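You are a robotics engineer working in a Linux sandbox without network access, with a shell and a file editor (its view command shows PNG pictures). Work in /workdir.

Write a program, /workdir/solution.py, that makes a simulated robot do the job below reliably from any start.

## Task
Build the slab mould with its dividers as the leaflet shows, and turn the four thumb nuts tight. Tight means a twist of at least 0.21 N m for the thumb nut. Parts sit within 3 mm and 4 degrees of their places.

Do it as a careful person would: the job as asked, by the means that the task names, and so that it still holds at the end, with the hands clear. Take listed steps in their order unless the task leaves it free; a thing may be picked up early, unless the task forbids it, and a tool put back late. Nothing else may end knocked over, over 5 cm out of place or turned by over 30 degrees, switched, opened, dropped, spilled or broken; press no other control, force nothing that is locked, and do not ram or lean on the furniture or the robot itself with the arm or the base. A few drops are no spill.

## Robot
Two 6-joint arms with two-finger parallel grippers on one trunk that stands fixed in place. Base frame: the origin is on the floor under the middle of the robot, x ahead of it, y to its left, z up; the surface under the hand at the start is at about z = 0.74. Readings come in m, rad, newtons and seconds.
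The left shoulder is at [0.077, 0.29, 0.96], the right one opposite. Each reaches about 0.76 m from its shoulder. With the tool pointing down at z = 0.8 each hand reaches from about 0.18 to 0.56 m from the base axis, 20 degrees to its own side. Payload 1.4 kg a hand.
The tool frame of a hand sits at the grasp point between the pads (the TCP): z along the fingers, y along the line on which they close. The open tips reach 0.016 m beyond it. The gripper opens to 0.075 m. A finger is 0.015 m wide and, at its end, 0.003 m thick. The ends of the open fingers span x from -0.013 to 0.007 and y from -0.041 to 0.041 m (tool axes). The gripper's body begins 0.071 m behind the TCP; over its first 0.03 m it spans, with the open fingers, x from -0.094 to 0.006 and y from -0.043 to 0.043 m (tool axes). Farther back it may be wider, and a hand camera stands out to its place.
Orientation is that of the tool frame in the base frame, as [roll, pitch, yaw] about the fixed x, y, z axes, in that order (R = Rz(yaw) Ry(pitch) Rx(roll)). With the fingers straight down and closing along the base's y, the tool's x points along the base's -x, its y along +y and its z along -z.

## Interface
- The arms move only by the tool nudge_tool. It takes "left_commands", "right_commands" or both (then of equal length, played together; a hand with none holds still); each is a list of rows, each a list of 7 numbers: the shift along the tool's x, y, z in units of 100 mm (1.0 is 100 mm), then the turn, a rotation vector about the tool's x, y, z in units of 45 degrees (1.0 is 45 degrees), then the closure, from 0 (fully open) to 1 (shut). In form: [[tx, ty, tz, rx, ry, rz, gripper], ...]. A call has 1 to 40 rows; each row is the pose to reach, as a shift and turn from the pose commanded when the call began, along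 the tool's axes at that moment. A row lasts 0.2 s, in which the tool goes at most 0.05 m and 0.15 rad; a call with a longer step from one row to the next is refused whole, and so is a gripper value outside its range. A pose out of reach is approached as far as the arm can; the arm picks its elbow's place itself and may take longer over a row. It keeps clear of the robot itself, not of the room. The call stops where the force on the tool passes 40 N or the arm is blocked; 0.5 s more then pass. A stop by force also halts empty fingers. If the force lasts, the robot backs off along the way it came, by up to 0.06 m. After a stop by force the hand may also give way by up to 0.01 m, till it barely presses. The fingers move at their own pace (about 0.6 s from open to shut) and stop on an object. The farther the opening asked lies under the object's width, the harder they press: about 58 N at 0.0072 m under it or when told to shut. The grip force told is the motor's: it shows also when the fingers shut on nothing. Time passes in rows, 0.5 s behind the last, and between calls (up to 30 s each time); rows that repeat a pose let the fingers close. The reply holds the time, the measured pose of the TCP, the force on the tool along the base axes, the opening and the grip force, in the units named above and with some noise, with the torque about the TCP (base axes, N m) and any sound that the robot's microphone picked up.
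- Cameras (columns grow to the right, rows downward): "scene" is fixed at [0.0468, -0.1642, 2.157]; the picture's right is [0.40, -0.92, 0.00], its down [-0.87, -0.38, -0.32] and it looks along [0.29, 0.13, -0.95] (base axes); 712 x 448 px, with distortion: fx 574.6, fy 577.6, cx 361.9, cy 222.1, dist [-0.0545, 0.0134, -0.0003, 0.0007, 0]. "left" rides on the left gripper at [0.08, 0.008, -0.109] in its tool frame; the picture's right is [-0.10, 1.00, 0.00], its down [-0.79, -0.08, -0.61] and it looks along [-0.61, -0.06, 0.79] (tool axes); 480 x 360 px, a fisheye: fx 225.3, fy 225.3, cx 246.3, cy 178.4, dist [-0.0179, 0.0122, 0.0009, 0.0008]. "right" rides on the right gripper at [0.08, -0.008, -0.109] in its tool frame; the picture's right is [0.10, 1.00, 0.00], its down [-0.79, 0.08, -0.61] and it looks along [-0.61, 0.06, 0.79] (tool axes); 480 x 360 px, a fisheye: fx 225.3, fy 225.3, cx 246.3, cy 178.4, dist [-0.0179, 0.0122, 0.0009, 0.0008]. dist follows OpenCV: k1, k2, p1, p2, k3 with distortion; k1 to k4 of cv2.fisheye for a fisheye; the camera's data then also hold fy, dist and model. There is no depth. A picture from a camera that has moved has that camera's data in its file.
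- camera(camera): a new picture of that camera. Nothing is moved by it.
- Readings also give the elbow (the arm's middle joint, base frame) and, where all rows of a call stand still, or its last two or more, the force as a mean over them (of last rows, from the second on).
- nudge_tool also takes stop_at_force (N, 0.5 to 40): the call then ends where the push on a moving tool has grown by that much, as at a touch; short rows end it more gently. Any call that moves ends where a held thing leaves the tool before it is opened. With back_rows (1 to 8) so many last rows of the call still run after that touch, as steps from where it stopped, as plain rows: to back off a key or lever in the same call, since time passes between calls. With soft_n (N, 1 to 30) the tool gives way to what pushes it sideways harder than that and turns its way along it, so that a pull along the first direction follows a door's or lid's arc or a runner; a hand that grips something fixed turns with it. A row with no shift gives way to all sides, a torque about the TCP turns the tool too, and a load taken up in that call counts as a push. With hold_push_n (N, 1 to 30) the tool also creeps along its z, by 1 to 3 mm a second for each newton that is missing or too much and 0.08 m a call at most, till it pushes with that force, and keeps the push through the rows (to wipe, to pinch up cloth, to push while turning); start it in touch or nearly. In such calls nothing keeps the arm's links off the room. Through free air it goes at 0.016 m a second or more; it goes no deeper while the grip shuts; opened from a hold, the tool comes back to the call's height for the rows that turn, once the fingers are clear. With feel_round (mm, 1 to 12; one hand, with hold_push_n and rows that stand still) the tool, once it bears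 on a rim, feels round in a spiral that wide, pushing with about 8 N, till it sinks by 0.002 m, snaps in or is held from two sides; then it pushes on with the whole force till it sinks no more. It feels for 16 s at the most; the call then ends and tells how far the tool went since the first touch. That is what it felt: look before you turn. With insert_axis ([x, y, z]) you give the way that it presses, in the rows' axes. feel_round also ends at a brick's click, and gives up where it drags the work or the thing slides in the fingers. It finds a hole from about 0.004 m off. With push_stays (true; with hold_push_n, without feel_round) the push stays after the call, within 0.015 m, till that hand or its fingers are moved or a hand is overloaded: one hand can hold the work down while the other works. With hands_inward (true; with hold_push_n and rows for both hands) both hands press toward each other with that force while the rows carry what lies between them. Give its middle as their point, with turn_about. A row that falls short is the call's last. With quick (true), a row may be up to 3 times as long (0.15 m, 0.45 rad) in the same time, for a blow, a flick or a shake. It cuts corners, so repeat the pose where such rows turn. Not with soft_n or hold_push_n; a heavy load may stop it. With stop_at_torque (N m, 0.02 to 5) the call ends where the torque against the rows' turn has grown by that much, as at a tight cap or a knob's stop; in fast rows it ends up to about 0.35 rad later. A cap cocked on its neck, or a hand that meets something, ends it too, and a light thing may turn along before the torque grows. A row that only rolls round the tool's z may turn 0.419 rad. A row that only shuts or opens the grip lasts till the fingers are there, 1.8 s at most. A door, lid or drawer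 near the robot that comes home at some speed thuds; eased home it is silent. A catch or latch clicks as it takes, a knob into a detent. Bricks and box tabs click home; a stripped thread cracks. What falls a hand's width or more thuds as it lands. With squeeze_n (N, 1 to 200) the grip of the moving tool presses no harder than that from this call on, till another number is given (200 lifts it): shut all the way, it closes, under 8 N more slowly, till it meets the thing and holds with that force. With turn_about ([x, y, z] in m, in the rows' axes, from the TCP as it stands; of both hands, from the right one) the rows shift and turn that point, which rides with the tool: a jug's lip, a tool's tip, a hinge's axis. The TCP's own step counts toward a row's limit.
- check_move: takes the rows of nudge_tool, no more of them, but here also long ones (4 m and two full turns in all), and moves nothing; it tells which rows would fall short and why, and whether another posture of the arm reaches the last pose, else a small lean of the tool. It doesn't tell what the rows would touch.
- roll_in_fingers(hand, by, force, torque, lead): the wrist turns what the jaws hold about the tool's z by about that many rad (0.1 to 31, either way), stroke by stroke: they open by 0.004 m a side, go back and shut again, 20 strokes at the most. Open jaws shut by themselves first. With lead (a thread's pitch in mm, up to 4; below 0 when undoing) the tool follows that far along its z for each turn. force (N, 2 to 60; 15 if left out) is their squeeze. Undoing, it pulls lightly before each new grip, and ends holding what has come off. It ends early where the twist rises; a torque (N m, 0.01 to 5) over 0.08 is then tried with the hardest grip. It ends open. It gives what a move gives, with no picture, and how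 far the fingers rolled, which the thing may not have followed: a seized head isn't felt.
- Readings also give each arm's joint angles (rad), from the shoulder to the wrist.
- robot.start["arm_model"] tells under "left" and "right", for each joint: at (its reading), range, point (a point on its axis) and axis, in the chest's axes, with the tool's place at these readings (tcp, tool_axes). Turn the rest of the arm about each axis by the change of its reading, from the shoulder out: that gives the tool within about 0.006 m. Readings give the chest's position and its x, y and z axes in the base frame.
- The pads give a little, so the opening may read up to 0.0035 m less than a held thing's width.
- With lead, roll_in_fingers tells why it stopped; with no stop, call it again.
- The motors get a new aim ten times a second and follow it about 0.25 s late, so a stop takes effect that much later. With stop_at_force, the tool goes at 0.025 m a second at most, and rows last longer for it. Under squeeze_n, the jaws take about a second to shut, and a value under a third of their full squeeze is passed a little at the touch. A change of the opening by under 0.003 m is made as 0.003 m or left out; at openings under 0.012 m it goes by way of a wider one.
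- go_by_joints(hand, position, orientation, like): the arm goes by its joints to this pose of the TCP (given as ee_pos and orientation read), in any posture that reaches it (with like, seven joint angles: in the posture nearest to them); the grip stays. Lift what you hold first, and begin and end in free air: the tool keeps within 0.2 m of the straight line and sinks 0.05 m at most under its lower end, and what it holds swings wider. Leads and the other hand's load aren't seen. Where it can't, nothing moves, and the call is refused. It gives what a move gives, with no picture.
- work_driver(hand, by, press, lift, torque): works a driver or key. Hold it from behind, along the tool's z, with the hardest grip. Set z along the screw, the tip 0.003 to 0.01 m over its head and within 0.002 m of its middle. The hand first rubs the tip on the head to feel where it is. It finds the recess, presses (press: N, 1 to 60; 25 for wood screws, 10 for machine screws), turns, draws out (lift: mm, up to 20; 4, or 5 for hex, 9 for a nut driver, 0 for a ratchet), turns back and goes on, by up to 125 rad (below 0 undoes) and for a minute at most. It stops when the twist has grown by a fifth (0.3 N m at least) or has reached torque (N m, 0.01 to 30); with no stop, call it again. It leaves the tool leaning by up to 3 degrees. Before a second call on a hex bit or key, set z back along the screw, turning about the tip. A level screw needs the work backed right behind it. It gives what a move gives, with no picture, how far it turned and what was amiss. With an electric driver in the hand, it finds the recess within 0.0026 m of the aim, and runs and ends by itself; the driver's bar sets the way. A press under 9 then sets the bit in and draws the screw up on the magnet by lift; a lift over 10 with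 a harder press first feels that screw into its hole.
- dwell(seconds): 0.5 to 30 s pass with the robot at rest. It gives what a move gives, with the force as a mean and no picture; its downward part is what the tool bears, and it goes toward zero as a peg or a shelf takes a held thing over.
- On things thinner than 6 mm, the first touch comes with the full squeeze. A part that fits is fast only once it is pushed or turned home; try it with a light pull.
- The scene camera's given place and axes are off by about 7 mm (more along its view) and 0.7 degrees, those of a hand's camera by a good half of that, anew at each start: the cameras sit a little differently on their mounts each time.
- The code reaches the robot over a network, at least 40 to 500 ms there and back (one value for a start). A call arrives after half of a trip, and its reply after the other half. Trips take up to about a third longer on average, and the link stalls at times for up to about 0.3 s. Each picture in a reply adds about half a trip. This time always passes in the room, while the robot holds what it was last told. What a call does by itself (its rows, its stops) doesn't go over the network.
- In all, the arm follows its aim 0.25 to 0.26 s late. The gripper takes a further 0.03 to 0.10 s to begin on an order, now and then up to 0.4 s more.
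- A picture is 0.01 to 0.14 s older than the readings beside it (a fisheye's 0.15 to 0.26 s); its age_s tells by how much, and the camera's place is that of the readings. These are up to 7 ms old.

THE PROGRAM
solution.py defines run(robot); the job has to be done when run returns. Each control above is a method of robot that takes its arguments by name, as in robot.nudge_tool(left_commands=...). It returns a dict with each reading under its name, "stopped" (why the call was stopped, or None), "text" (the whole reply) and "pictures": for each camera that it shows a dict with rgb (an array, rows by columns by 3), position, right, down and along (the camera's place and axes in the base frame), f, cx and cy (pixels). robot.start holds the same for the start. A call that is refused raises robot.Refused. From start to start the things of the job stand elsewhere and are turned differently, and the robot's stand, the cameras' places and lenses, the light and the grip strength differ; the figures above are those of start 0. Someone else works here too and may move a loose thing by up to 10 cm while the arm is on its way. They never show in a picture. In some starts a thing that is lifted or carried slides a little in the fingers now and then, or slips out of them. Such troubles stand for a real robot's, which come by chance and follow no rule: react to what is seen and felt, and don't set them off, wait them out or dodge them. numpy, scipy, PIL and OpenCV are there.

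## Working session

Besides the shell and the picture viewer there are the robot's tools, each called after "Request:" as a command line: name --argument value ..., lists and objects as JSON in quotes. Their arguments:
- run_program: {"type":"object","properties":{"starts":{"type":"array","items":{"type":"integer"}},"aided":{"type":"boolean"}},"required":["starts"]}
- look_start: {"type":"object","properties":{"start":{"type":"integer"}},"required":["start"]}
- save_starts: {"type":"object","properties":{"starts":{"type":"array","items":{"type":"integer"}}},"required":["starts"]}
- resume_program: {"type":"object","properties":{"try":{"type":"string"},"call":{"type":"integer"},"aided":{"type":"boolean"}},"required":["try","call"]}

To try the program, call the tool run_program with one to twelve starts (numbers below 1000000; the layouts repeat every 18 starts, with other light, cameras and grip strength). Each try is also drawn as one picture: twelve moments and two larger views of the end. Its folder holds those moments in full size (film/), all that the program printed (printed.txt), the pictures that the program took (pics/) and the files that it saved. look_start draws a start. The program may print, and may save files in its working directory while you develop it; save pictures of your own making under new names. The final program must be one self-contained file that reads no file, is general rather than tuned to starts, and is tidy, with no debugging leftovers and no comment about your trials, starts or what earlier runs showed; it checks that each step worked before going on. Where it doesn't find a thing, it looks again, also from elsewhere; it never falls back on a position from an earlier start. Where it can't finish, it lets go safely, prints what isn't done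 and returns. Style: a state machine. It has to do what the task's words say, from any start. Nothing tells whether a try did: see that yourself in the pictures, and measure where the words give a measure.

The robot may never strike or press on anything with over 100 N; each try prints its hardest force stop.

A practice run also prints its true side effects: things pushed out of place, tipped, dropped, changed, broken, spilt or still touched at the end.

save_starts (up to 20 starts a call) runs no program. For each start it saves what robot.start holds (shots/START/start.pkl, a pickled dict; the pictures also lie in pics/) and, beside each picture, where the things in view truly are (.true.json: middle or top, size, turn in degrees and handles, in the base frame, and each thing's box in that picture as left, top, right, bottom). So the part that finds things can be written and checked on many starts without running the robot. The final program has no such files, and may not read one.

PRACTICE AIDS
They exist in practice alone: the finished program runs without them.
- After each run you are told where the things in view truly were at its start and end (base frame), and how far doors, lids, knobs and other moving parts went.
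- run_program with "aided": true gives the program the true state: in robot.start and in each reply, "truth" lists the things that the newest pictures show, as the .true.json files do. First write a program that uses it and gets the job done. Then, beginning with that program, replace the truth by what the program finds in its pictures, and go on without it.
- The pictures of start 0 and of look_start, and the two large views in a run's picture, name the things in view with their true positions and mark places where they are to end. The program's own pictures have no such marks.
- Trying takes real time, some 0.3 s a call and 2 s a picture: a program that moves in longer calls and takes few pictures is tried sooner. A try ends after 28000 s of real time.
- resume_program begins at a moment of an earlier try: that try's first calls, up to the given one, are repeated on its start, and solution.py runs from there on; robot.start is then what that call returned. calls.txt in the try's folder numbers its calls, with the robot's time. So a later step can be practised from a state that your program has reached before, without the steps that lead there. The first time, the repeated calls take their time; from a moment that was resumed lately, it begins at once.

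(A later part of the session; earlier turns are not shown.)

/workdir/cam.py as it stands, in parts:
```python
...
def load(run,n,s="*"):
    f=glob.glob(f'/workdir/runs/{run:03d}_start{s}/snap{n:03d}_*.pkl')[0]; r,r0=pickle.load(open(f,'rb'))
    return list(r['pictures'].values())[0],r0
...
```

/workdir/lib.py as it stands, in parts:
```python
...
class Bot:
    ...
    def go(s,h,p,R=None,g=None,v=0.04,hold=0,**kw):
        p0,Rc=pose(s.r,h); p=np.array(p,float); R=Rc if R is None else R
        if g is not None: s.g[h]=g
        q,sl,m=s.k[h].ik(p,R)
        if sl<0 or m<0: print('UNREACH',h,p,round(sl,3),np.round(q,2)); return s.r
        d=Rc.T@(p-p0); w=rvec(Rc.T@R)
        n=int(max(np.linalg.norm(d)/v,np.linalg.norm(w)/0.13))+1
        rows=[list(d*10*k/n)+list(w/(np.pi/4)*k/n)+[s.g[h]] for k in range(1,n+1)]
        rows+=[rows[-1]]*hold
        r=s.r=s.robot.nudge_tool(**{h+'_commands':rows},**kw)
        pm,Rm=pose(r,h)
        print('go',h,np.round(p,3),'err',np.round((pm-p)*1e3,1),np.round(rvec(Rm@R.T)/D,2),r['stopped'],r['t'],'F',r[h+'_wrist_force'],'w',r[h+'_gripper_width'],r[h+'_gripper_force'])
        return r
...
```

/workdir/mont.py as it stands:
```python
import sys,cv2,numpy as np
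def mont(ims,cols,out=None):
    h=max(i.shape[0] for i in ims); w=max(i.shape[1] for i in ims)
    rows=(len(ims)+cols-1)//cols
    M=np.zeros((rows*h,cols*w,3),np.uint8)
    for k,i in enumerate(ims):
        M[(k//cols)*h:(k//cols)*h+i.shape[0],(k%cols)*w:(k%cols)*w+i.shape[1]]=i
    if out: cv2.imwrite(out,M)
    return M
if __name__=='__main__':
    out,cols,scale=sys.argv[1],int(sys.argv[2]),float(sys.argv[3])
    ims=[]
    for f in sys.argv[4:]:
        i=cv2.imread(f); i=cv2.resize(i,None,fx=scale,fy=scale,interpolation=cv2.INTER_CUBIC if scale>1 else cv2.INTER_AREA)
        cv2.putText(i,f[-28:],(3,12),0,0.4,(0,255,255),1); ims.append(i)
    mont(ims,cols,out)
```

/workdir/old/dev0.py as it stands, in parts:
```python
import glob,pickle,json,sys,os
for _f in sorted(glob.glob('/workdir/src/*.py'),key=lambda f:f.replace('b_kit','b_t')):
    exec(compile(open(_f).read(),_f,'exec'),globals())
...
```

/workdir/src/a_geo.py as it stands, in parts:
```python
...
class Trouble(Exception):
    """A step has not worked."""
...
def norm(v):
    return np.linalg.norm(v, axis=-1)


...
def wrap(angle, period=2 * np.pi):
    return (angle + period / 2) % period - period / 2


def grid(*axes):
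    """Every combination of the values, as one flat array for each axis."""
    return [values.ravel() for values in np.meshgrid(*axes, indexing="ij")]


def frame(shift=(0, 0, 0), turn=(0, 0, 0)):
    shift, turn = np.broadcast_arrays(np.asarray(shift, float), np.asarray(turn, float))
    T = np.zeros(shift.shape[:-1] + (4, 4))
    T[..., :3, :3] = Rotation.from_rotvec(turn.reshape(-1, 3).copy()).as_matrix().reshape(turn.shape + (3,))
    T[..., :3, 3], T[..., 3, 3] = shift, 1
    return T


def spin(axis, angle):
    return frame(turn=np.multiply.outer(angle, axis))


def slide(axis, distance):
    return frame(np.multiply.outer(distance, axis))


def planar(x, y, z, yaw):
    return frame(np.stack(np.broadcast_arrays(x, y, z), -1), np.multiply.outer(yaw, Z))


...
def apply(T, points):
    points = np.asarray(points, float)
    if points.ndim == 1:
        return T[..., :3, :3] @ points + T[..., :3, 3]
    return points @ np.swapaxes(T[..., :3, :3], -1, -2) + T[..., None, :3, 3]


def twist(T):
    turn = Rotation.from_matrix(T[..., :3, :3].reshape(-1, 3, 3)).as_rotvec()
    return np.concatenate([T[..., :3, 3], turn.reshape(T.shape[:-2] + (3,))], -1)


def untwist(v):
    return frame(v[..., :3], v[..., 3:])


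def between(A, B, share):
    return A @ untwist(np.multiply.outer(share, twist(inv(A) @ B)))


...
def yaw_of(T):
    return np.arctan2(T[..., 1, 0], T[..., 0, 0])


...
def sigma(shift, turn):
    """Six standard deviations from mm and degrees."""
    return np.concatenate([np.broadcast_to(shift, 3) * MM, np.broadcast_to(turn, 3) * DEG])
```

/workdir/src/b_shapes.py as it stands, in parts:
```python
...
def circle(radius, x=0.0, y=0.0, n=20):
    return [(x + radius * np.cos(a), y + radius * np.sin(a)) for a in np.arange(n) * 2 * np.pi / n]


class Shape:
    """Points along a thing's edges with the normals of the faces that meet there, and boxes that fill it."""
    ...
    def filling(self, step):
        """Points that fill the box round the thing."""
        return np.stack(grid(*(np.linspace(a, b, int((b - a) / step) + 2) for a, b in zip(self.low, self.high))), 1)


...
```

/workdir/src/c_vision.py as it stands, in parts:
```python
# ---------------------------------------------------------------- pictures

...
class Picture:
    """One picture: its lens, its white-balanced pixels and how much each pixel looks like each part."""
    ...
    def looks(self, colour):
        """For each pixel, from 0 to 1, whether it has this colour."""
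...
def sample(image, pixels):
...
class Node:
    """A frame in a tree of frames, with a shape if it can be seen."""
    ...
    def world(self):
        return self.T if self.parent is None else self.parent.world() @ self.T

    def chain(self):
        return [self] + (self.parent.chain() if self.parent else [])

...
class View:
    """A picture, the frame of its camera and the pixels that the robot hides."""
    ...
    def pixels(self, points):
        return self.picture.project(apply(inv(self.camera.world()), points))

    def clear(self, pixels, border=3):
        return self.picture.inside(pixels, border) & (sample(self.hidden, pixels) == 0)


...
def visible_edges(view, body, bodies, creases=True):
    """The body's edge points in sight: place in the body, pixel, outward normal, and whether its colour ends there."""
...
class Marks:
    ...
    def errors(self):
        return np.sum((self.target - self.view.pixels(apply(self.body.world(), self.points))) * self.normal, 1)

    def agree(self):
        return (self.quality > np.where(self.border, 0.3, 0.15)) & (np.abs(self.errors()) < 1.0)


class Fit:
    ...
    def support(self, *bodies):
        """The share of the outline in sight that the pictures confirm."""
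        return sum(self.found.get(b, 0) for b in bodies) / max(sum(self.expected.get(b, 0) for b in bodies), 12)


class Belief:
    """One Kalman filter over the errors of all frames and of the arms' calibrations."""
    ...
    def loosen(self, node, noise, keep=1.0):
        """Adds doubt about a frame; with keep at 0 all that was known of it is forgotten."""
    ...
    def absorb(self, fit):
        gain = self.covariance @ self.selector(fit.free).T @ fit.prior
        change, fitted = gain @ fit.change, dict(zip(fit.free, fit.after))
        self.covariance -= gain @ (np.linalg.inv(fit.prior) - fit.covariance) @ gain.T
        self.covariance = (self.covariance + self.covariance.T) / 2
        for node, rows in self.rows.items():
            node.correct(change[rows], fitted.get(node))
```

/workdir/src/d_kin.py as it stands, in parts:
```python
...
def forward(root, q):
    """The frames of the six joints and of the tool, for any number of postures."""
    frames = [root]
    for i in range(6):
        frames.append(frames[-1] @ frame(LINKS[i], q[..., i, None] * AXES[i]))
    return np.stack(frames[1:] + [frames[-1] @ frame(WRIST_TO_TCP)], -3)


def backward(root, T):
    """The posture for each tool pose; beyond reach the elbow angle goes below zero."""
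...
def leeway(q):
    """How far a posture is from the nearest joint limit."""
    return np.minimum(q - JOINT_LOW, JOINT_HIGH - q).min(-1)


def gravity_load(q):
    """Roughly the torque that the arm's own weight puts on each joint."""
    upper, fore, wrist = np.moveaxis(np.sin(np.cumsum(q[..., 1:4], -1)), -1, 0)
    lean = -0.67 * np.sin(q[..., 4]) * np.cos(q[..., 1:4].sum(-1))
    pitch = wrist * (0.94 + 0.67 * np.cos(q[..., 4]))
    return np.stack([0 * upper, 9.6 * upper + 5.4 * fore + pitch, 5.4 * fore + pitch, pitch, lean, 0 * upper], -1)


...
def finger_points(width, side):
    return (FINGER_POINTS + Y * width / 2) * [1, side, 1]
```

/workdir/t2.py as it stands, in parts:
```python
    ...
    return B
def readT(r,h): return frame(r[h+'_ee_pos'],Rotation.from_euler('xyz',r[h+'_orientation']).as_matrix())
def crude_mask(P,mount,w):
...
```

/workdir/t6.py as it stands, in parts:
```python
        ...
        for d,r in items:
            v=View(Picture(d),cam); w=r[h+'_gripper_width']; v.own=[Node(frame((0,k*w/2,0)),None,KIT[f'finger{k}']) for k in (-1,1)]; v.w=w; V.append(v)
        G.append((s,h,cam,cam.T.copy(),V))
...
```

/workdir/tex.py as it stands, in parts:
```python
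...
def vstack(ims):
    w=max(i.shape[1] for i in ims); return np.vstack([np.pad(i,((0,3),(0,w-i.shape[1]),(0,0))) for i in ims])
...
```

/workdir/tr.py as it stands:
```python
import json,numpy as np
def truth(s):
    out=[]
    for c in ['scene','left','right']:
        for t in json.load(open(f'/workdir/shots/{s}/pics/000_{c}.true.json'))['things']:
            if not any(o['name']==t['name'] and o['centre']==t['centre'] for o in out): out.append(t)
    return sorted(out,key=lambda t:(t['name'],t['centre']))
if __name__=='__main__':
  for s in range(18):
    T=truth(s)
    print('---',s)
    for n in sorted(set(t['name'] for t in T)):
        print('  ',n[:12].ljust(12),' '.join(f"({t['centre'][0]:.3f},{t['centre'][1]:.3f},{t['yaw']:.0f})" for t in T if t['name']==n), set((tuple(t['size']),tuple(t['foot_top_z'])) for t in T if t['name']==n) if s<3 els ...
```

```bash
cd /workdir
cat > src/e_arm.py <<'E'
# ---------------------------------------------------------------- the robot among the things

# An arm's errors: its root, its joints' zeros, their sag per N m, its tool, and what changes with posture.
SLACK = sigma(0.8, 0.2)
ARM_DOUBT = np.concatenate([sigma(4, 0.6), np.full(6, 2.5 * DEG), np.array([0, 0.3, 0.3, 1, 1, 0]) * DEG,
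                            sigma(2.5, 0.7), SLACK])
FURNITURE = [Node(frame(), shape=Shape("furniture", boxes=[box])) for box in (
    (-500, 1500, -1500, 1500, 0, TABLE / MM), (-300, 175, -400, 400, 0, 890), (-300, 130, -170, 170, 0, 1500))]


def read_pose(reply, hand):
    return frame(reply[hand + "_ee_pos"], Rotation.from_euler("xyz", reply[hand + "_orientation"]).as_rotvec())


class Arm(Node):
    """As a node, an arm is the true pose of its tool. Postures are joint angles as the motors read them."""

    def __init__(self, hand, reply):
        super().__init__(frame())
        self.hand, self.side = hand, SIDES[hand]
        self.root = frame((0.06, 0.3 * self.side, 0.96))
        self.errors = np.zeros((5, 6))
        self.aim = read_pose(reply, hand)
        self.mount = inv(self.aim) @ Picture(reply["pictures"][hand]).given
        self.camera = Node(self.mount, self)
        self.white, self.opening, self.held = None, WIDEST, None
        self.width = reply[hand + "_gripper_width"]
        self.stand(self.aim)

    def stand(self, read):
        self.q = backward(self.root, read)
        self.T = self.frames(self.q)[6]

    def frames(self, q, errors=None):
        root, zero, sag, tool, slack = self.errors if errors is None else errors
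        frames = forward(self.root @ untwist(root), q + zero + sag * gravity_load(q))
        frames[..., 6, :, :] = frames[..., 6, :, :] @ untwist(tool) @ untwist(slack)
        return frames

    def posture(self, T):
        root, zero, sag, tool, slack = self.errors
        q = backward(self.root @ untwist(root), T @ inv(untwist(tool) @ untwist(slack))) - zero
        return q - sag * gravity_load(q - sag * gravity_load(q - sag * gravity_load(q)))

    def aimed(self):
        """The posture that the arm was last told to take."""
        return backward(self.root, self.aim)

    def lag(self):
        """From where the tool is to where it was told to be."""
        return self.frames(self.aimed())[6, :3, 3] - self.T[:3, 3]

    def sensitivity(self):
        tools = np.array([self.frames(self.q, self.errors + step)[6] for step in np.eye(30).reshape(30, 5, 6) * 1e-6])
        return twist(inv(self.frames(self.q)[6]) @ tools).T / 1e-6

    def correct(self, change, fitted=None):
        self.errors = self.errors + change.reshape(5, 6)
        if fitted is not None:
            self.errors[4] = twist(untwist(self.errors[4]) @ inv(self.frames(self.q)[6]) @ fitted)
        self.T = self.frames(self.q)[6]

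    def limbs(self):
        frames = self.frames(self.q)
        return [Node(frames[link], shape=shape) for link, shape in LIMBS + [(6, FINGERS)]]

    def pieces(self, for_own_camera):
        """Convex clouds of points that cover what of the arm may get into a picture."""
        fingers = [finger_points(self.width, side) for side in (-1, 1)]
        pieces = [apply(self.T, points[half]) for points in fingers
                  for half in (points[:, 2] > -0.014, points[:, 2] < -0.013)]
        frames, limbs = self.frames(self.q), list(zip(LIMBS, LIMB_POINTS))
        return pieces + [apply(frames[link], points) for (link, _), points in (limbs[:1] if for_own_camera else limbs)]


def box_gap(points, low, high):
    outside = np.maximum(low - points, points - high)
    return norm(np.maximum(outside, 0)) + np.minimum(outside.max(-1), 0)


def gaps(points, bodies, far=0.06):
    """The distance from each point to the nearest of the bodies."""
    flat = points.reshape(-1, 3)
    gap = np.full(len(flat), far)
    for body in bodies:
        shape, local = body.shape, apply(inv(body.world()), flat)
        near = np.flatnonzero(np.all((local > shape.low - far) & (local < shape.high + far), 1))
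        gap[near] = np.minimum(gap[near], box_gap(local[near, None], shape.boxes[:, 0], shape.boxes[:, 1]).min(1))
    return gap.reshape(points.shape[:-1])


class Station:
    """Moves the arms, takes pictures and keeps track of where everything is."""

    def __init__(self, robot):
        self.robot, self.reply, self.belief = robot, robot.start, Belief()
        self.arms = [Arm(hand, robot.start) for hand in SIDES]
        self.things, self.obstacles = [], list(FURNITURE)
        self.scene = Node(Picture(robot.start["pictures"]["scene"]).given)
        self.belief.loosen(self.scene, sigma((8, 8, 15), 0.8))
        for arm in self.arms:
            self.belief.loosen(arm, ARM_DOUBT)
            self.belief.loosen(arm.camera, sigma(3.5, 0.4))

    def other(self, arm):
        return self.arms[arm is self.arms[0]]

    def family(self, thing):
        return [node for node in self.things if thing in node.chain()]

    # ------------------------------------------------------------ moving

    def take(self, reply):
        self.reply = reply
        for arm in self.arms:
            read = read_pose(reply, arm.hand)
            keep = np.exp(-norm(backward(arm.root, read) - arm.q) / 0.7)
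            noise = np.r_[np.zeros(24), SLACK * np.sqrt(1 - keep ** 2)]
            self.belief.loosen(arm, noise, np.r_[np.ones(24), np.full(6, keep)])
            arm.errors[4] *= keep
            arm.stand(read)
            arm.width = reply[arm.hand + "_gripper_width"]

    def send(self, aims, **options):
        """Plays one row for each of the arms' aims; returns why it was cut short, if it was."""
        rows = {}
        for arm, poses in aims.items():
            steps = twist(inv(arm.aim) @ poses) * np.repeat([10, 4 / np.pi], 3)
            rows[arm.hand + "_commands"] = [step + [1 - arm.opening / WIDEST] for step in steps.tolist()]
        reply = self.robot.nudge_tool(**rows, **options)
        self.take(reply)
        cut = reply["stopped"] or ("out of reach" in reply["text"] and "out of reach")
        for arm, poses in aims.items():
            arm.aim = read_pose(reply, arm.hand) if cut else poses[-1]
        return cut

    def follow(self, paths, stride=0.045, turn=0.135, rest=1, **options):
        """Takes each arm through its postures, at most a stride and a turn in each row."""
        paths = {arm: np.vstack([arm.aimed(), q]) for arm, q in paths.items()}
        effort = 1e-9
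        for arm, q in paths.items():
            poses = forward(arm.root, q)[:, 6]
            steps = twist(inv(poses[:-1]) @ poses[1:])
            effort = np.maximum(effort, np.maximum(norm(steps[:, :3]) / stride, norm(steps[:, 3:]) / turn))
        effort = np.r_[0, np.cumsum(effort)]
        pace = np.r_[0.5, np.ones(int(effort[-1])), 0.5] if effort[-1] > 1 else np.ones(1)
        stops = np.cumsum(np.r_[pace, np.zeros(rest)]) * effort[-1] / pace.sum()
        aims = {arm: forward(arm.root, np.stack([np.interp(stops, effort, joint) for joint in q.T], 1))[:, 6]
                for arm, q in paths.items()}
        count = min(40, int(2.9 / turn)) if effort[-1] * turn > 2.9 else 40
        for first in range(0, len(stops), count):
            cut = self.send({arm: poses[first:first + count] for arm, poses in aims.items()}, **options)
            if cut:
                raise Trouble(f"a move was cut short: {cut}")

    def straight(self, arm, *poses, stride=0.025, **options):
        """Takes the tool along straight lines."""
        corners = [arm.frames(arm.aimed())[6], *poses]
        q = arm.posture(np.concatenate([between(A, B, np.linspace(0.1, 1, 10)) for A, B in zip(corners, poses)]))
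        if leeway(q[-1]) < -0.05:
            raise Trouble("a pose is out of reach")
        self.follow({arm: np.clip(q, JOINT_LOW - 0.05, JOINT_HIGH)}, stride, **options)

    def grip(self, arms, opening, **options):
        for arm in arms:
            arm.opening = opening
        self.send({arm: arm.aim[None] for arm in arms}, **options)

    def room(self, arm, q, opening, ignore=(), laden=True, shy=True):
        """For each posture, how much room the arm and its load have beyond a safe margin."""
        frames = arm.frames(q)
        near = np.vstack([finger_points(opening, side) for side in (-1, 1)])
        margin = np.interp(-near[:, 2], (0, 0.07), (0.0005, 0.004))
        if arm.held and laden:
            near = np.vstack([near, apply(arm.held.T, arm.held.shape.filling(0.012))])
        points = np.concatenate([apply(frames[..., 6, :, :], near)] + [
            apply(frames[..., link, :, :], cloud) for (link, _), cloud in zip(LIMBS, LIMB_POINTS)], -2)
        margin = np.r_[margin, np.zeros(len(near) - len(margin)), np.full(points.shape[-2] - len(near), 0.006)]
        bodies = [body for body in self.things + self.obstacles if body is not arm.held and body not in ignore]
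        room = (gaps(points, bodies) - margin).min(-1)
        return np.minimum(room, gaps(points, self.other(arm).limbs()).min(-1) - 0.022) if shy else room

    def route(self, arm, start, goal):
        """Postures from start to goal, with the arm raised on the way as far as it takes."""
        share = np.linspace(0, 1, 25)[:, None]
        line = start + (goal - start) * share ** 2 * (3 - 2 * share)
        hump = np.sin(np.pi * share) ** 0.8
        opening, best = max(arm.width, arm.opening), (-1, None)
        for rise, fold in ((0, 0), (0.12, 0), (0.25, 0.15), (0.4, 0.3), (0.7, 0.8)):
            q = line + hump * [0, -rise, fold, 0.7 * (rise - fold), 0, 0]
            q[1:-1] = np.clip(q[1:-1], JOINT_LOW, JOINT_HIGH - 0.01)
            room = self.room(arm, q, opening)
            least = np.minimum(np.minimum(room[0] + 0.1 * share[:, 0], room[-1] + 0.1 * share[::-1, 0]), 0.015)
            spare = np.min(room - least) if room[-1] > -0.003 else -1
            if spare > -0.001:
                return q
            if np.all(room > np.minimum(least, 0.006) - 0.001) and spare > best[0]:
                best = (spare, q)
        return best[1]

    def home(self, arm):
        return arm.posture(planar(0.32, 0.33 * arm.side, 0.99, 0) @ DOWN)

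    def travel(self, arm, goal):
        """Goes through free air; the other arm makes way if it has to."""
        if norm(goal - arm.aimed()) < 0.005:
            return
        path, other = self.route(arm, arm.aimed(), goal), self.other(arm)
        if path is None:
            away = self.route(other, other.aimed(), self.home(other))
            if away is not None:
                self.follow({other: away})
                path = self.route(arm, arm.aimed(), goal)
        if path is None:
            legs = [self.route(arm, arm.aimed(), self.home(arm)), self.route(arm, self.home(arm), goal)]
            if any(leg is None for leg in legs):
                raise Trouble(f"the {arm.hand} arm has no free way")
            path = np.vstack(legs)
        self.follow({arm: path})

    # ------------------------------------------------------------ looking

    def photograph(self, arm=None):
        """A view from the arm's camera, or from the scene camera."""
        name = arm.hand if arm else "scene"
        picture = Picture(self.robot.camera(camera=name)["pictures"][name], arm.white if arm else None)
        if arm:
            arm.stand(picture.given @ inv(arm.mount))
            arm.white = picture.white if arm.white is None else arm.white
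        pieces = [piece for each in self.arms for piece in each.pieces(each is arm)]
        return View(picture, arm.camera if arm else self.scene, pieces)

    def observe(self, views, within=0.45, **options):
        """Updates all that the views show; things that are not where they should be are left out."""
        pairs = [(view, thing) for view in views for thing in self.things if thing.shape not in RACK_LOADS
                 and norm(thing.world()[:3, 3] - view.camera.world()[:3, 3]) < within
                 and view.clear(view.pixels(apply(thing.world(), thing.shape.points[::7]))).any()]
        missing = []
        while pairs:
            fit = self.belief.fit(pairs, self.things, **options)
            note("fit", " ".join(f"{t.shape.name}:{fit.support(t):.2f}/{n}" for t, n in fit.expected.items() if n))  #dbg
            show(views, fit)  #dbg
            poor = [thing for thing, count in fit.expected.items() if count >= 12 and fit.support(thing) < 0.4]
            if not poor:
                self.belief.absorb(fit)
                return [thing for thing, count in fit.found.items() if count >= 10], missing
            missing += poor
            pairs = [pair for pair in pairs if pair[1] not in poor]
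        return [], missing

    def look(self, *arms, **options):
        return self.observe([self.photograph(arm) for arm in arms], **options)

    def gauge_camera(self, arm, view):
        """Finds how the camera sits on the gripper from where it sees the fingers."""
        bare = View(view.picture, arm.camera)
        fingers = [Node(slide(Y, side * arm.width / 2), arm, FINGER_EDGES[side]) for side in (-1, 1)]
        fit = self.belief.fit([(bare, finger) for finger in fingers], [], reaches=(16, 12, 8, 5, 3, 2.5))
        note("fingers", arm.hand, round(fit.support(*fingers), 2), (twist(inv(arm.mount) @ fit.after[-1]) / sigma(1, 1)).round(2))  #dbg
        if fit.support(*fingers) > 0.3:
            self.belief.absorb(fit)
E
cat > dev.py <<'E'
import glob,pickle,json,sys,os,time
import numpy as np, cv2
np.set_printoptions(linewidth=200,suppress=True)
LOG=[sys.stdout]; SHOW=[False]; CALLS=[0]
def note(*a): print(f'[{CALLS[0]}]',*a,file=LOG[0],flush=True)
def show(views,fit):
    if not SHOW[0]: return
    for n,T in zip(fit.free,fit.after): n.T=T
    os.makedirs('fits',exist_ok=True); k=len(glob.glob(f'fits/{CALLS[0]:04d}*'))
    cv2.imwrite(f'fits/{CALLS[0]:04d}_{k}.jpg',mont([draw(v,fit,scale=1.5) for v in views],len(views)),[1,88])
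    for n,T in zip(fit.free,fit.before): n.T=T
for _f in sorted(glob.glob('/workdir/src/*.py')):
    exec(compile(open(_f).read(),_f,'exec'),globals())
from mont import mont
def draw(view,fit=None,bodies=None,scale=2,gamma=0.7):
    im=(np.clip(view.picture.rgb/1.3,0,1)**gamma*255)[...,::-1].astype('u1').copy()
    im[view.hidden>0.5]=(im[view.hidden>0.5]*np.array([1.25,0.95,0.85])).clip(0,255).astype('u1')
    im=cv2.resize(im,None,fx=scale,fy=scale,interpolation=cv2.INTER_CUBIC)
    def dot(p,c): cv2.circle(im,tuple(np.round(((p+0.5)*scale-0.5)*8).astype(int).tolist()),5,c,-1,cv2.LINE_AA,3)
    if fit is not None:
        for m in fit.marks:
            if m.view is not view or not len(m.points): continue
            for p,ok,b in zip(view.pixels(apply(m.body.world(),m.points)),m.agree(),m.border):
                dot(p,((0,255,0) if b else (255,255,0)) if ok else ((0,0,255) if b else (255,0,255)))
    elif bodies:
        for b in bodies:
            for p in visible_edges(view,b,bodies)[1]: dot(p,(0,0,255))
    return im
class Tap:
    """counts and records calls"""
    def __init__(s,robot,record=True): s.r=robot; s.start=robot.start; s.Refused=robot.Refused; s.record=record; s.t0=time.time(); s.f=open('replies.pkl','wb'); pickle.dump(('start',{},dict(robot.start)),s.f)
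    def __getattr__(s,name):
        def call(**kw):
            r=getattr(s.r,name)(**kw); CALLS[0]+=1; pickle.dump((name,kw,dict(r)),s.f); s.f.flush()
            if name!='camera' and (r.get('stopped') or 'out of reach' in r['text'] or 'sound' in r['text'] or 'heard' in r['text']): note(name,r['text'][:260].replace('\n',' | '),'...',r['text'][-200:].replace('\n',' | '))
            return r
        return call
def records(run):
    f=open(glob.glob(f'/workdir/runs/{run}*/replies.pkl')[0],'rb'); out=[]
    while True:
        try: out.append(pickle.load(f))
        except EOFError: return out
class Replay:
    class Refused(Exception): pass
    def __init__(s,run,first=0): s.rec=records(run); s.start=s.rec[0][2]; s.i=first; CALLS[0]=first
    def __getattr__(s,name):
        def call(**kw):
            s.i+=1; CALLS[0]+=1
            if s.i>=len(s.rec) or s.rec[s.i][0]!=name: raise EOFError(f'replay diverged at {s.i}: {name}')
            return s.rec[s.i][2]
        return call
E
cat > solution.py <<'E'
import sys; sys.path.insert(0,'/workdir')
from dev import *
SURVEY=[(0.36,0.10,0.99,-10,20,0.075),(0.48,0.27,0.97,0,30,0.04),(0.32,0.33,0.99,0,0,0.0)]
def run(robot):
    t0=time.time(); st=Station(Tap(robot))
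    for arm in st.arms:
        for x,y,z,yaw,pitch,w in SURVEY:
            arm.opening=w
            st.travel(arm,arm.posture(planar(x,y*arm.side,z,yaw*arm.side*DEG)@spin(Y,-pitch*DEG)@DOWN)); st.photograph(arm)
    st.photograph(); print(t0,time.time(),st.reply['t'])
E
python3 -c "
from dev import *
st=pickle.load(open('shots/3/start.pkl','rb'))
class R: start=st
s=Station(R); a=s.arms[0]; print(a.q,st['left_joint angles']); t=time.time(); print(s.route(a,a.q,s.home(a)).shape,time.time()-t, s.room(a,s.home(a),0.075))
ims=[]
for a in s.arms+[None]:
    P=Picture(st['pictures'][a.hand if a else 'scene']); v=View(P,a.camera if a else s.scene,[p for e in s.arms for p in e.pieces(e is a)]); ims.append(draw(v,scale=1.3 if a else 1))
mont(ims,3,'v/a.png')
"
```

```text
[0.36818093 0.09759577 1.47586416 1.56975978 0.00980744 0.36260178] [-0.368, 0.098, 0.0, 1.716, 1.33, 1.581, -0.363]
(25, 6) 0.00871729850769043 0.038
```

View /workdir/v/a.png

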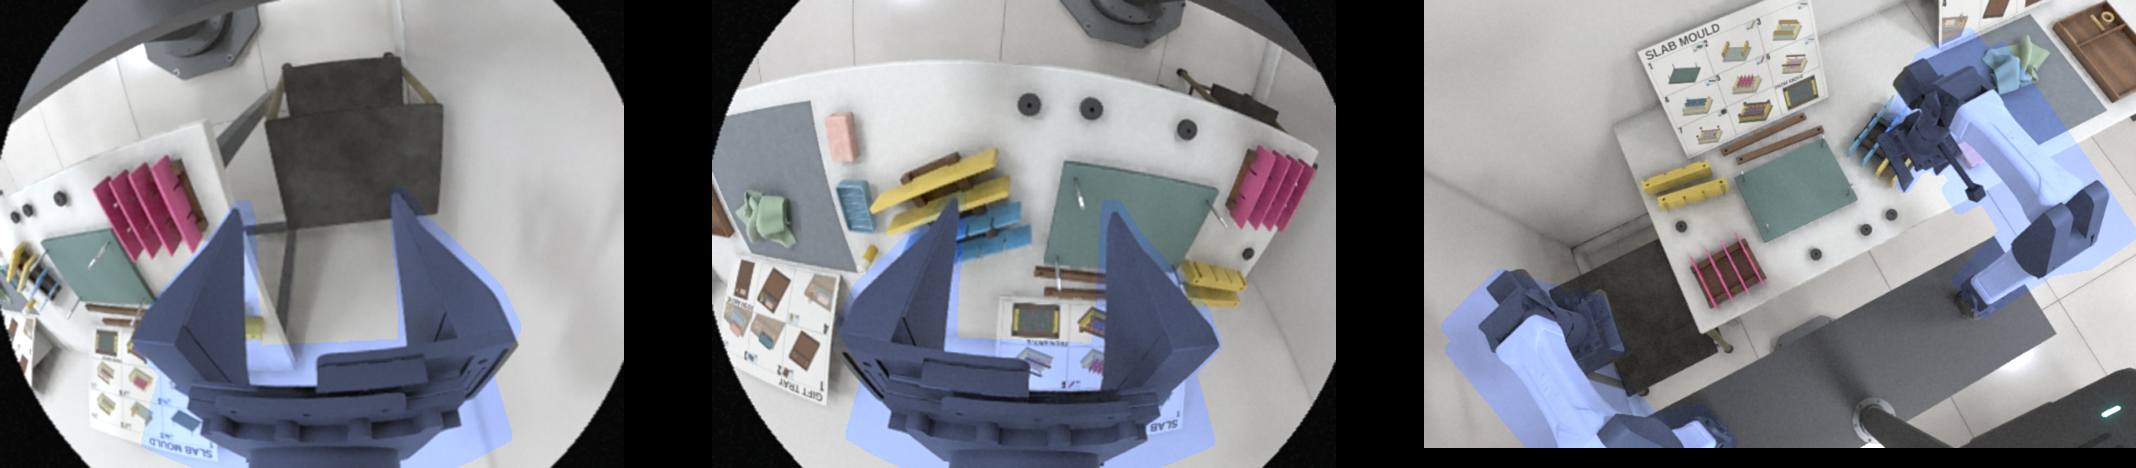

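Request:
run_program --starts '[1,4,6,8,11,15]' --aided true

```text
start 1: the program ran to its end; ended at 13 s after 13 calls; force stops 0; side effects: none; picture: runs/010_start1/film.png
truly, at the start (base frame, m): slab mould base middle [0.542, -0.108, 0.784], turned -89.0 degrees; grooved end wall middle [0.647, 0.099, 0.762], turned 151.0 degrees; side wall middle [0.469, -0.396, 0.768], turned -94.0 degrees; long divider middle [0.559, -0.402, 0.768], turned -94.0 degrees; clamp bar middle [0.679, -0.103, 0.746], turned -96.0 degrees; grooved end wall middle [0.776, 0.193, 0.762], turned -170.0 degrees; side wall middle [0.514, -0.399, 0.768], turned -94.0 degrees; long divider middle [0.604, -0.405, 0.768], turned -94.0 degrees; clamp bar middle [0.728, -0.1, 0.746], turned -90.0 degrees; short divider middle [0.458, 0.2, 0.768], turned 7.0 degrees; short divider middle [0.462, 0.161, 0.768], turned 7.0 degrees; short divider middle [0.467, 0.121, 0.768], turned 7.0 degrees; short divider middle [0.472, 0.081, 0.768], turned 7.0 degrees; thumb nut middle [0.354, 0.22, 0.748], turned 68.0 degrees; thumb nut middle [0.411, -0.114, 0.748], turned -80.0 degrees; thumb nut middle [0.4, -0.046, 0.748], turned -148.0 degrees
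truly, at the end (base frame, m): slab mould base middle [0.542, -0.108, 0.784], turned -89.0 degrees; grooved end wall middle [0.647, 0.099, 0.762], turned 151.0 degrees; side wall middle [0.469, -0.396, 0.768], turned -94.0 degrees; long divider middle [0.559, -0.402, 0.768], turned -94.0 degrees; clamp bar middle [0.679, -0.103, 0.746], turned -96.0 degrees; grooved end wall middle [0.776, 0.193, 0.762], turned -170.0 degrees; side wall middle [0.514, -0.399, 0.768], turned -94.0 degrees; long divider middle [0.604, -0.405, 0.768], turned -94.0 degrees; clamp bar middle [0.728, -0.1, 0.746], turned -90.0 degrees; short divider middle [0.458, 0.2, 0.768], turned 7.0 degrees; short divider middle [0.462, 0.161, 0.768], turned 7.0 degrees; short divider middle [0.467, 0.121, 0.768], turned 7.0 degrees; short divider middle [0.472, 0.081, 0.768], turned 7.0 degrees; thumb nut middle [0.354, 0.22, 0.748], turned 68.0 degrees; thumb nut middle [0.411, -0.114, 0.748], turned -80.0 degrees; thumb nut middle [0.4, -0.046, 0.748], turned -148.0 degrees
1798137856.9831975 1798137870.960649 12.9

start 4: the program ran to its end; ended at 13 s after 13 calls; force stops 0; side effects: none; picture: runs/010_start4/film.png
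truly, at the start (base frame, m): slab mould base middle [0.508, -0.059, 0.784], turned -91.0 degrees; grooved end wall middle [0.585, 0.187, 0.762], turned -94.0 degrees; side wall middle [0.408, -0.376, 0.768], turned -69.0 degrees; long divider middle [0.492, -0.345, 0.768], turned -69.0 degrees; clamp bar middle [0.669, -0.335, 0.746], turned -64.0 degrees; grooved end wall middle [0.776, 0.237, 0.762], turned 177.0 degrees; side wall middle [0.45, -0.361, 0.768], turned -69.0 degrees; long divider middle [0.534, -0.329, 0.768], turned -69.0 degrees; clamp bar middle [0.728, -0.05, 0.746], turned -90.0 degrees; short divider middle [0.471, 0.27, 0.768], turned -1.0 degrees; short divider middle [0.47, 0.23, 0.768], turned -1.0 degrees; short divider middle [0.469, 0.19, 0.768], turned -1.0 degrees; short divider middle [0.468, 0.15, 0.768], turned -1.0 degrees; thumb nut middle [0.369, -0.091, 0.748], turned -23.0 degrees; thumb nut middle [0.36, 0.03, 0.748], turned 46.0 degrees; thumb nut middle [0.368, -0.199, 0.748], turned 166.0 degrees
truly, at the end (base frame, m): slab mould base middle [0.508, -0.059, 0.784], turned -91.0 degrees; grooved end wall middle [0.585, 0.187, 0.762], turned -94.0 degrees; side wall middle [0.408, -0.376, 0.768], turned -69.0 degrees; long divider middle [0.492, -0.345, 0.768], turned -69.0 degrees; clamp bar middle [0.669, -0.335, 0.746], turned -64.0 degrees; grooved end wall middle [0.776, 0.237, 0.762], turned 177.0 degrees; side wall middle [0.45, -0.361, 0.768], turned -69.0 degrees; long divider middle [0.534, -0.329, 0.768], turned -69.0 degrees; clamp bar middle [0.728, -0.05, 0.746], turned -90.0 degrees; short divider middle [0.471, 0.27, 0.768], turned -1.0 degrees; short divider middle [0.47, 0.23, 0.768], turned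 -1.0 degrees; short divider middle [0.469, 0.19, 0.768], turned -1.0 degrees; short divider middle [0.468, 0.15, 0.768], turned -1.0 degrees; thumb nut middle [0.369, -0.091, 0.748], turned -23.0 degrees; thumb nut middle [0.36, 0.03, 0.748], turned 46.0 degrees; thumb nut middle [0.368, -0.199, 0.748], turned 166.0 degrees
1798137834.3189745 1798137849.2420166 12.8

start 6: the program ran to its end; ended at 13 s after 13 calls; force stops 0; side effects: none; picture: runs/010_start6/film.png
truly, at the start (base frame, m): slab mould base middle [0.454, -0.035, 0.784], turned -89.0 degrees; grooved end wall middle [0.382, 0.299, 0.762], turned -1.0 degrees; side wall middle [0.302, -0.355, 0.768], turned -83.0 degrees; long divider middle [0.391, -0.344, 0.768], turned -83.0 degrees; clamp bar middle [0.584, -0.069, 0.746], turned -87.0 degrees; grooved end wall middle [0.552, 0.209, 0.762], turned -176.0 degrees; side wall middle [0.347, -0.349, 0.768], turned -83.0 degrees; long divider middle [0.436, -0.338, 0.768], turned -83.0 degrees; clamp bar middle [0.628, -0.05, 0.746], turned -90.0 degrees; short divider middle [0.355, 0.25, 0.768], turned 0.0 degrees; short divider middle [0.355, 0.21, 0.768], turned 0.0 degrees; short divider middle [0.355, 0.17, 0.768], turned 0.0 degrees; short divider middle [0.355, 0.13, 0.768], turned 0.0 degrees; thumb nut middle [0.258, -0.144, 0.748], turned -1.0 degrees; thumb nut middle [0.315, -0.179, 0.748], turned -77.0 degrees; thumb nut middle [0.296, -0.083, 0.748], turned -56.0 degrees
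truly, at the end (base frame, m): slab mould base middle [0.454, -0.035, 0.784], turned -89.0 degrees; grooved end wall middle [0.382, 0.299, 0.762], turned -1.0 degrees; side wall middle [0.302, -0.355, 0.768], turned -83.0 degrees; long divider middle [0.391, -0.344, 0.768], turned -83.0 degrees; clamp bar middle [0.584, -0.069, 0.746], turned -87.0 degrees; grooved end wall middle [0.552, 0.209, 0.762], turned -176.0 degrees; side wall middle [0.347, -0.349, 0.768], turned -83.0 degrees; long divider middle [0.436, -0.338, 0.768], turned -83.0 degrees; clamp bar middle [0.628, -0.05, 0.746], turned -90.0 degrees; short divider middle [0.355, 0.25, 0.768], turned 0.0 degrees; short divider middle [0.355, 0.21, 0.768], turned 0.0 degrees; short divider middle [0.355, 0.17, 0.768], turned 0.0 degrees; short divider middle [0.355, 0.13, 0.768], turned 0.0 degrees; thumb nut middle [0.258, -0.144, 0.748], turned -1.0 degrees; thumb nut middle [0.315, -0.179, 0.748], turned -77.0 degrees; thumb nut middle [0.296, -0.083, 0.748], turned -56.0 degrees
1798137834.1989453 1798137848.5496464 12.9

start 8: the program ran to its end; ended at 19 s after 13 calls; force stops 0; side effects: none; picture: runs/010_start8/film.png
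truly, at the start (base frame, m): slab mould base middle [0.551, -0.114, 0.784], turned -87.0 degrees; grooved end wall middle [0.582, 0.127, 0.762], turned -64.0 degrees; side wall middle [0.452, -0.392, 0.768], turned -95.0 degrees; long divider middle [0.542, -0.4, 0.768], turned -95.0 degrees; clamp bar middle [0.686, -0.119, 0.746], turned -93.0 degrees; grooved end wall middle [0.792, 0.201, 0.762], turned 17.0 degrees; side wall middle [0.497, -0.396, 0.768], turned -95.0 degrees; long divider middle [0.587, -0.404, 0.768], turned -95.0 degrees; clamp bar middle [0.728, -0.1, 0.746], turned -90.0 degrees; short divider middle [0.432, 0.206, 0.768], turned 2.0 degrees; short divider middle [0.433, 0.166, 0.768], turned 2.0 degrees; short divider middle [0.434, 0.126, 0.768], turned 2.0 degrees; short divider middle [0.435, 0.086, 0.768], turned 2.0 degrees; thumb nut middle [0.413, -0.247, 0.748], turned -173.0 degrees; thumb nut middle [0.392, -0.074, 0.748], turned -67.0 degrees; thumb nut middle [0.382, -0.33, 0.748], turned -67.0 degrees
truly, at the end (base frame, m): slab mould base middle [0.551, -0.114, 0.784], turned -87.0 degrees; grooved end wall middle [0.582, 0.127, 0.762], turned -64.0 degrees; side wall middle [0.452, -0.392, 0.768], turned -95.0 degrees; long divider middle [0.542, -0.4, 0.768], turned -95.0 degrees; clamp bar middle [0.686, -0.119, 0.746], turned -93.0 degrees; grooved end wall middle [0.792, 0.201, 0.762], turned 17.0 degrees; side wall middle [0.497, -0.396, 0.768], turned -95.0 degrees; long divider middle [0.587, -0.404, 0.768], turned -95.0 degrees; clamp bar middle [0.728, -0.1, 0.746], turned -90.0 degrees; short divider middle [0.432, 0.206, 0.768], turned 2.0 degrees; short divider middle [0.433, 0.166, 0.768], turned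 2.0 degrees; short divider middle [0.434, 0.126, 0.768], turned 2.0 degrees; short divider middle [0.435, 0.086, 0.768], turned 2.0 degrees; thumb nut middle [0.413, -0.247, 0.748], turned -173.0 degrees; thumb nut middle [0.392, -0.074, 0.748], turned -67.0 degrees; thumb nut middle [0.382, -0.33, 0.748], turned -67.0 degrees
1798137832.233148 1798137851.4006438 17.4

start 11: the program ran to its end; ended at 19 s after 13 calls; force stops 0; side effects: none; picture: runs/010_start11/film.png
truly, at the start (base frame, m): slab mould base middle [0.417, 0.088, 0.784], turned -92.0 degrees; grooved end wall middle [0.525, 0.35, 0.762], turned 69.0 degrees; side wall middle [0.32, -0.197, 0.768], turned -91.0 degrees; long divider middle [0.41, -0.2, 0.768], turned -91.0 degrees; clamp bar middle [0.556, 0.089, 0.746], turned -92.0 degrees; grooved end wall middle [0.601, 0.352, 0.762], turned 94.0 degrees; side wall middle [0.365, -0.198, 0.768], turned -91.0 degrees; long divider middle [0.455, -0.201, 0.768], turned -91.0 degrees; clamp bar middle [0.605, 0.11, 0.746], turned -92.0 degrees; short divider middle [0.375, 0.404, 0.768], turned -3.0 degrees; short divider middle [0.373, 0.364, 0.768], turned -3.0 degrees; short divider middle [0.37, 0.324, 0.768], turned -3.0 degrees; short divider middle [0.368, 0.284, 0.768], turned -3.0 degrees; thumb nut middle [0.27, 0.205, 0.748], turned -141.0 degrees; thumb nut middle [0.278, -0.096, 0.748], turned 39.0 degrees; thumb nut middle [0.268, 0.372, 0.748], turned 179.0 degrees
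truly, at the end (base frame, m): slab mould base middle [0.417, 0.088, 0.784], turned -92.0 degrees; grooved end wall middle [0.525, 0.35, 0.762], turned 69.0 degrees; side wall middle [0.32, -0.197, 0.768], turned -91.0 degrees; long divider middle [0.41, -0.2, 0.768], turned -91.0 degrees; clamp bar middle [0.556, 0.089, 0.746], turned -92.0 degrees; grooved end wall middle [0.601, 0.352, 0.762], turned 94.0 degrees; side wall middle [0.365, -0.198, 0.768], turned -91.0 degrees; long divider middle [0.455, -0.201, 0.768], turned -91.0 degrees; clamp bar middle [0.605, 0.11, 0.746], turned -92.0 degrees; short divider middle [0.375, 0.404, 0.768], turned -3.0 degrees; short divider middle [0.373, 0.364, 0.768], turned -3.0 degrees; short divider middle [0.37, 0.324, 0.768], turned -3.0 degrees; short divider middle [0.368, 0.284, 0.768], turned -3.0 degrees; thumb nut middle [0.27, 0.205, 0.748], turned -141.0 degrees; thumb nut middle [0.278, -0.096, 0.748], turned 39.0 degrees; thumb nut middle [0.268, 0.372, 0.748], turned 179.0 degrees
1798137831.9187455 1798137851.088277 17.7

start 15: the program ran to its end; ended at 15 s after 13 calls; force stops 0; side effects: none; picture: runs/010_start15/film.png
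truly, at the start (base frame, m): slab mould base middle [0.545, -0.1, 0.784], turned -90.0 degrees; grooved end wall middle [0.631, 0.147, 0.762], turned -92.0 degrees; side wall middle [0.476, -0.402, 0.768], turned -92.0 degrees; long divider middle [0.566, -0.405, 0.768], turned -92.0 degrees; clamp bar middle [0.67, -0.117, 0.746], turned -88.0 degrees; grooved end wall middle [0.68, 0.128, 0.762], turned -88.0 degrees; side wall middle [0.521, -0.404, 0.768], turned -92.0 degrees; long divider middle [0.611, -0.406, 0.768], turned -92.0 degrees; clamp bar middle [0.728, -0.1, 0.746], turned -90.0 degrees; short divider middle [0.488, 0.21, 0.768], turned -10.0 degrees; short divider middle [0.481, 0.17, 0.768], turned -10.0 degrees; short divider middle [0.475, 0.131, 0.768], turned -10.0 degrees; short divider middle [0.468, 0.091, 0.768], turned -10.0 degrees; thumb nut middle [0.396, -0.247, 0.748], turned -7.0 degrees; thumb nut middle [0.412, 0.003, 0.748], turned -48.0 degrees; thumb nut middle [0.424, -0.304, 0.748], turned -162.0 degrees
truly, at the end (base frame, m): slab mould base middle [0.545, -0.1, 0.784], turned -90.0 degrees; grooved end wall middle [0.631, 0.147, 0.762], turned -92.0 degrees; side wall middle [0.476, -0.402, 0.768], turned -92.0 degrees; long divider middle [0.566, -0.405, 0.768], turned -92.0 degrees; clamp bar middle [0.67, -0.117, 0.746], turned -88.0 degrees; grooved end wall middle [0.68, 0.128, 0.762], turned -88.0 degrees; side wall middle [0.521, -0.404, 0.768], turned -92.0 degrees; long divider middle [0.611, -0.406, 0.768], turned -92.0 degrees; clamp bar middle [0.728, -0.1, 0.746], turned -90.0 degrees; short divider middle [0.488, 0.21, 0.768], turned -10.0 degrees; short divider middle [0.481, 0.17, 0.768], turned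 -10.0 degrees; short divider middle [0.475, 0.131, 0.768], turned -10.0 degrees; short divider middle [0.468, 0.091, 0.768], turned -10.0 degrees; thumb nut middle [0.396, -0.247, 0.748], turned -7.0 degrees; thumb nut middle [0.412, 0.003, 0.748], turned -48.0 degrees; thumb nut middle [0.424, -0.304, 0.748], turned -162.0 degrees
1798137856.548085 1798137872.9761577 14.5
```

```bash
cd /workdir; ls runs; tail -qn1 runs/010*/printed.txt
```

```text
002_start1
003_start0
004_start0
005_start13
005_start3
006_start13
007_start3
008_start13
009_start13
010_start1
010_start11
010_start15
010_start4
010_start6
010_start8
1798137856.9831975 1798137870.960649 12.9
1798137831.9187455 1798137851.088277 17.7
1798137856.548085 1798137872.9761577 14.5
1798137834.3189745 1798137849.2420166 12.8
1798137834.1989453 1798137848.5496464 12.9
1798137832.233148 1798137851.4006438 17.4
```

```bash
cd /workdir
cat > src/f_find.py <<'E'
# ---------------------------------------------------------------- finding things

CELL = 0.002
WORK_AREA = (0.16, 0.93, -0.62, 0.56)
LYING_DOUBT = sigma((2.5, 2.5, 0.05), (0.05, 0.05, 1.2))


class Plan:
    """The table from above, as a grid."""

    def __init__(self, x0, x1, y0, y1):
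        self.xs, self.ys = np.arange(x0, x1, CELL), np.arange(y0, y1, CELL)

    def points(self, height):
        return np.stack(np.broadcast_arrays(self.xs[:, None], self.ys, TABLE + height), -1)

    def gather(self, views, image_of, heights):
        """The mean over the views of the least value along each cell's upright, and where any view sees it."""
        total = weight = 0
        for view in views:
            pixels = [view.pixels(self.points(height)) for height in heights]
            sharp = view.picture.f[0] / norm(self.points(0) - view.camera.world()[:3, 3])
            seen = np.all([view.clear(p) for p in pixels], 0) * sharp ** 2
            total = total + seen * np.min([sample(image_of(view.picture), p) for p in pixels], 0)
            weight = weight + seen
        return (total / np.maximum(weight, 1)).astype(np.float32), weight > 0


def stencil(outlines, yaw):
    """Rewards a colour within the outlines and punishes it just round them."""
    half = int(max(norm(outline).max() for outline in outlines) / CELL) + 8
    inside, hull = np.zeros((2, 2 * half + 1, 2 * half + 1), np.uint8)
    corners = [np.round((apply(spin(Z, yaw), outline)[:, 1::-1] / CELL + half) * 8).astype(np.int32) for outline in outlines]
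    for points in corners:
        cv2.fillConvexPoly(inside, cv2.convexHull(points), 1, shift=3)
    cv2.fillConvexPoly(hull, cv2.convexHull(np.vstack(corners)), 1, shift=3)
    away = cv2.distanceTransform(1 - hull, cv2.DIST_L2, 3)
    ring = (away > 1.5) & (away < 6)
    return (inside / inside.sum() - ring / ring.sum()).astype(np.float32)


def likely_places(members, views, area, level=0.0, count=8):
    """Poses at which a rigid group of (shape, pose) best explains the colours in the views."""
    plan, layers = Plan(*area), []
    for colour in {shape.colour for shape, _ in members}:
        outlines = [apply(T, shape.points) for shape, T in members if shape.colour == colour]
        low, high = np.vstack(outlines)[:, 2].min() + level, np.vstack(outlines)[:, 2].max() + level
        like, seen = plan.gather(views, lambda picture: picture.looks(colour), (0.8 * low + 0.2 * high, 0.1 * low + 0.9 * high))
        layers.append((np.where(seen, like, 0.15).astype(np.float32), outlines))
    yaws = [0.0] if members[0][0] is NUT else np.arange(0, 180 * len(layers), 4) * DEG
    scores = np.array([sum(cv2.filter2D(like, -1, stencil(outlines, yaw), borderType=cv2.BORDER_CONSTANT)
                           for like, outlines in layers) for yaw in yaws]) / len(layers)
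    best, places = scores.max(0), []
    while len(places) < count and best.max() > 0.2:
        i, j = np.unravel_index(best.argmax(), best.shape)
        places.append(planar(plan.xs[i], plan.ys[j], TABLE + level, yaws[scores[:, i, j].argmax()]))
        note("  candidate", members[0][0].name, places[-1][:2, 3].round(3), round(yaw_of(places[-1]) / DEG), best.max().round(2))  #dbg
        best[norm(plan.points(0)[..., :2] - places[-1][:2, 3]) < 0.024] = 0
    return places


def frozen(view):
    """The view with its camera left where it is now."""
    view.camera = Node(view.camera.world())
    return view


class Finder(Station):
    """Finds the things of the job."""

    def members(self, thing):
        return [node for node in self.family(thing) if node.shape not in RACK_LOADS] or [thing]

    def overlaps(self, thing):
        family = self.family(thing)
        points = np.vstack([apply(node.world(), node.shape.filling(0.008)) for node in self.members(thing)])
        return gaps(points, [node for node in self.things if node not in family]).min() < -0.003

    def locate(self, thing, views, area=WORK_AREA, anew=True, places=None, **options):
        """Searches the views for a thing that stands on the table, with all that it carries."""
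        members, before = self.members(thing), thing.T
        pairs = [(view, node) for view in views for node in members]
        group = [(node.shape, inv(thing.world()) @ node.world()) for node in members]
        for place in likely_places(group, views, area) if places is None else places:
            fits = []
            for T in [place, place @ spin(Z, np.pi)][:1 + (len(members) > 1 or thing.shape is END_WALL)]:
                if anew:
                    thing.T = T
                    self.belief.loosen(thing, sigma((15, 15, 0.05), (0.05, 0.05, 4)), keep=0)
                elif (T[:3, 0] @ before[:3, 0]) < 0:
                    T = T @ spin(Z, np.pi)
                if not anew or not self.overlaps(thing):
                    fits.append(self.belief.fit(pairs, self.things, guess={thing: T}, **options))
            if fits:
                fit = max(fits, key=lambda each: sum(each.details.values()))
                note("  locate", thing.shape.name, round(fit.support(*members), 2), [sum(f.details.values()) for f in fits])  #dbg
                if fit.support(*members) > 0.45:
                    for node, T in zip(fit.free, fit.before):
                        node.T = T
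                    show(views, fit)  #dbg
                    self.belief.absorb(fit)
                    return True
        thing.T = before
        return False

    def add(self, shape):
        """A new thing, as yet nowhere, with its load if it is a rack."""
        thing = Node(frame(), shape=shape)
        self.things.append(thing)
        for part, y in RACK_LOADS.get(shape, ()):
            self.things.append(Node(frame((0, y * MM, 6 * MM)), thing, part))
            self.belief.loosen(self.things[-1], sigma((1.5, 0.5, 0.1), (1, 0.05, 0.3)))
        return thing
E
cat > t9.py <<'E'
from dev import *
from tr import truth
SURVEY=[(0.36,0.10,0.99,-10,20,0.075),(0.48,0.27,0.97,0,30,0.04),(0.32,0.33,0.99,0,0,0.0)]
def survey(run):
    st=Finder(Replay(run)); base=st.add(BASE); views=[]
    for arm in st.arms:
        for i,(x,y,z,yaw,pitch,w) in enumerate(SURVEY):
            st.take(st.robot.nudge_tool()); v=st.photograph(arm); st.gauge_camera(arm,v)
            if i==0: print(st.locate(base,[v],anew=not views,reaches=(20,14,10,7,5,3,2.5)))
            else: st.observe([v],within=1,reaches=(20,14,10,7,5,3,2.5))
            views.append(frozen(v))
    v=st.photograph(); st.observe([v],within=3); views.append(frozen(v))
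    for shape in [LONG_RACK,SHORT_RACK]+[END_WALL]*2+[BAR]*2+[NUT]*4:
        t=time.time(); th=st.add(shape); ok=st.locate(th,views,reaches=(5,3,2.5,2.5)); note(shape.name,ok,round(time.time()-t,1))
    return st,views
if __name__=='__main__':
  for s in map(int,sys.argv[1:]):
    LOG[0]=open(f'v/log{s}.txt','w')
    st,views=survey(f'010_start{s}/'); T=truth(s); o=[]
    for th in st.things:
        if th.shape in RACK_LOADS: continue
        W=th.world(); t=min(T,key=lambda t:norm(W[:2,3]-t['centre'][:2])); o.append(f"{th.shape.name[:5]} {((W[:2,3]-t['centre'][:2])*1e3).round().astype(int)} {wrap(yaw_of(W)/DEG-t['yaw'],180)*(th.shape is not NUT):.0f}")
    print(s,'; '.join(o)); mont([draw(v,bodies=st.things,scale=1.3 if i<6 else 0.87) for i,v in enumerate(views)],3,f'v/s{s}.png'); pickle.dump((st.things,views),open(f'v/sv{s}.pkl','wb'))
E
time python3 t9.py 1 4 6 8 11 15; grep -v candidate v/log1.txt
```

```text
Traceback (most recent call last):
  File "/workdir/t9.py", line 19, in <module>
    st,views=survey(f'010_start{s}/'); T=truth(s); o=[]
             ~~~~~~^^^^^^^^^^^^^^^^^^
  File "/workdir/t9.py", line 5, in survey
    st=Finder(Replay(run)); base=st.add(BASE); views=[]
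              ~~~~~~^^^^^
  File "/workdir/dev.py", line 45, in __init__
    def __init__(s,run,first=0): s.rec=records(run); s.start=s.rec[0][2]; s.i=first; CALLS[0]=first
                                       ~~~~~~~^^^^^
  File "/workdir/dev.py", line 39, in records
    f=open(glob.glob(f'/workdir/runs/{run}*/replies.pkl')[0],'rb'); out=[]
           ~~~~~~~~~~~~~~~~~~~~~~~~~~~~~~~~~~~~~~~~~~~~~~^^^
IndexError: list index out of range

real	0m0.361s
user	0m0.524s
sys	0m0.040s
```

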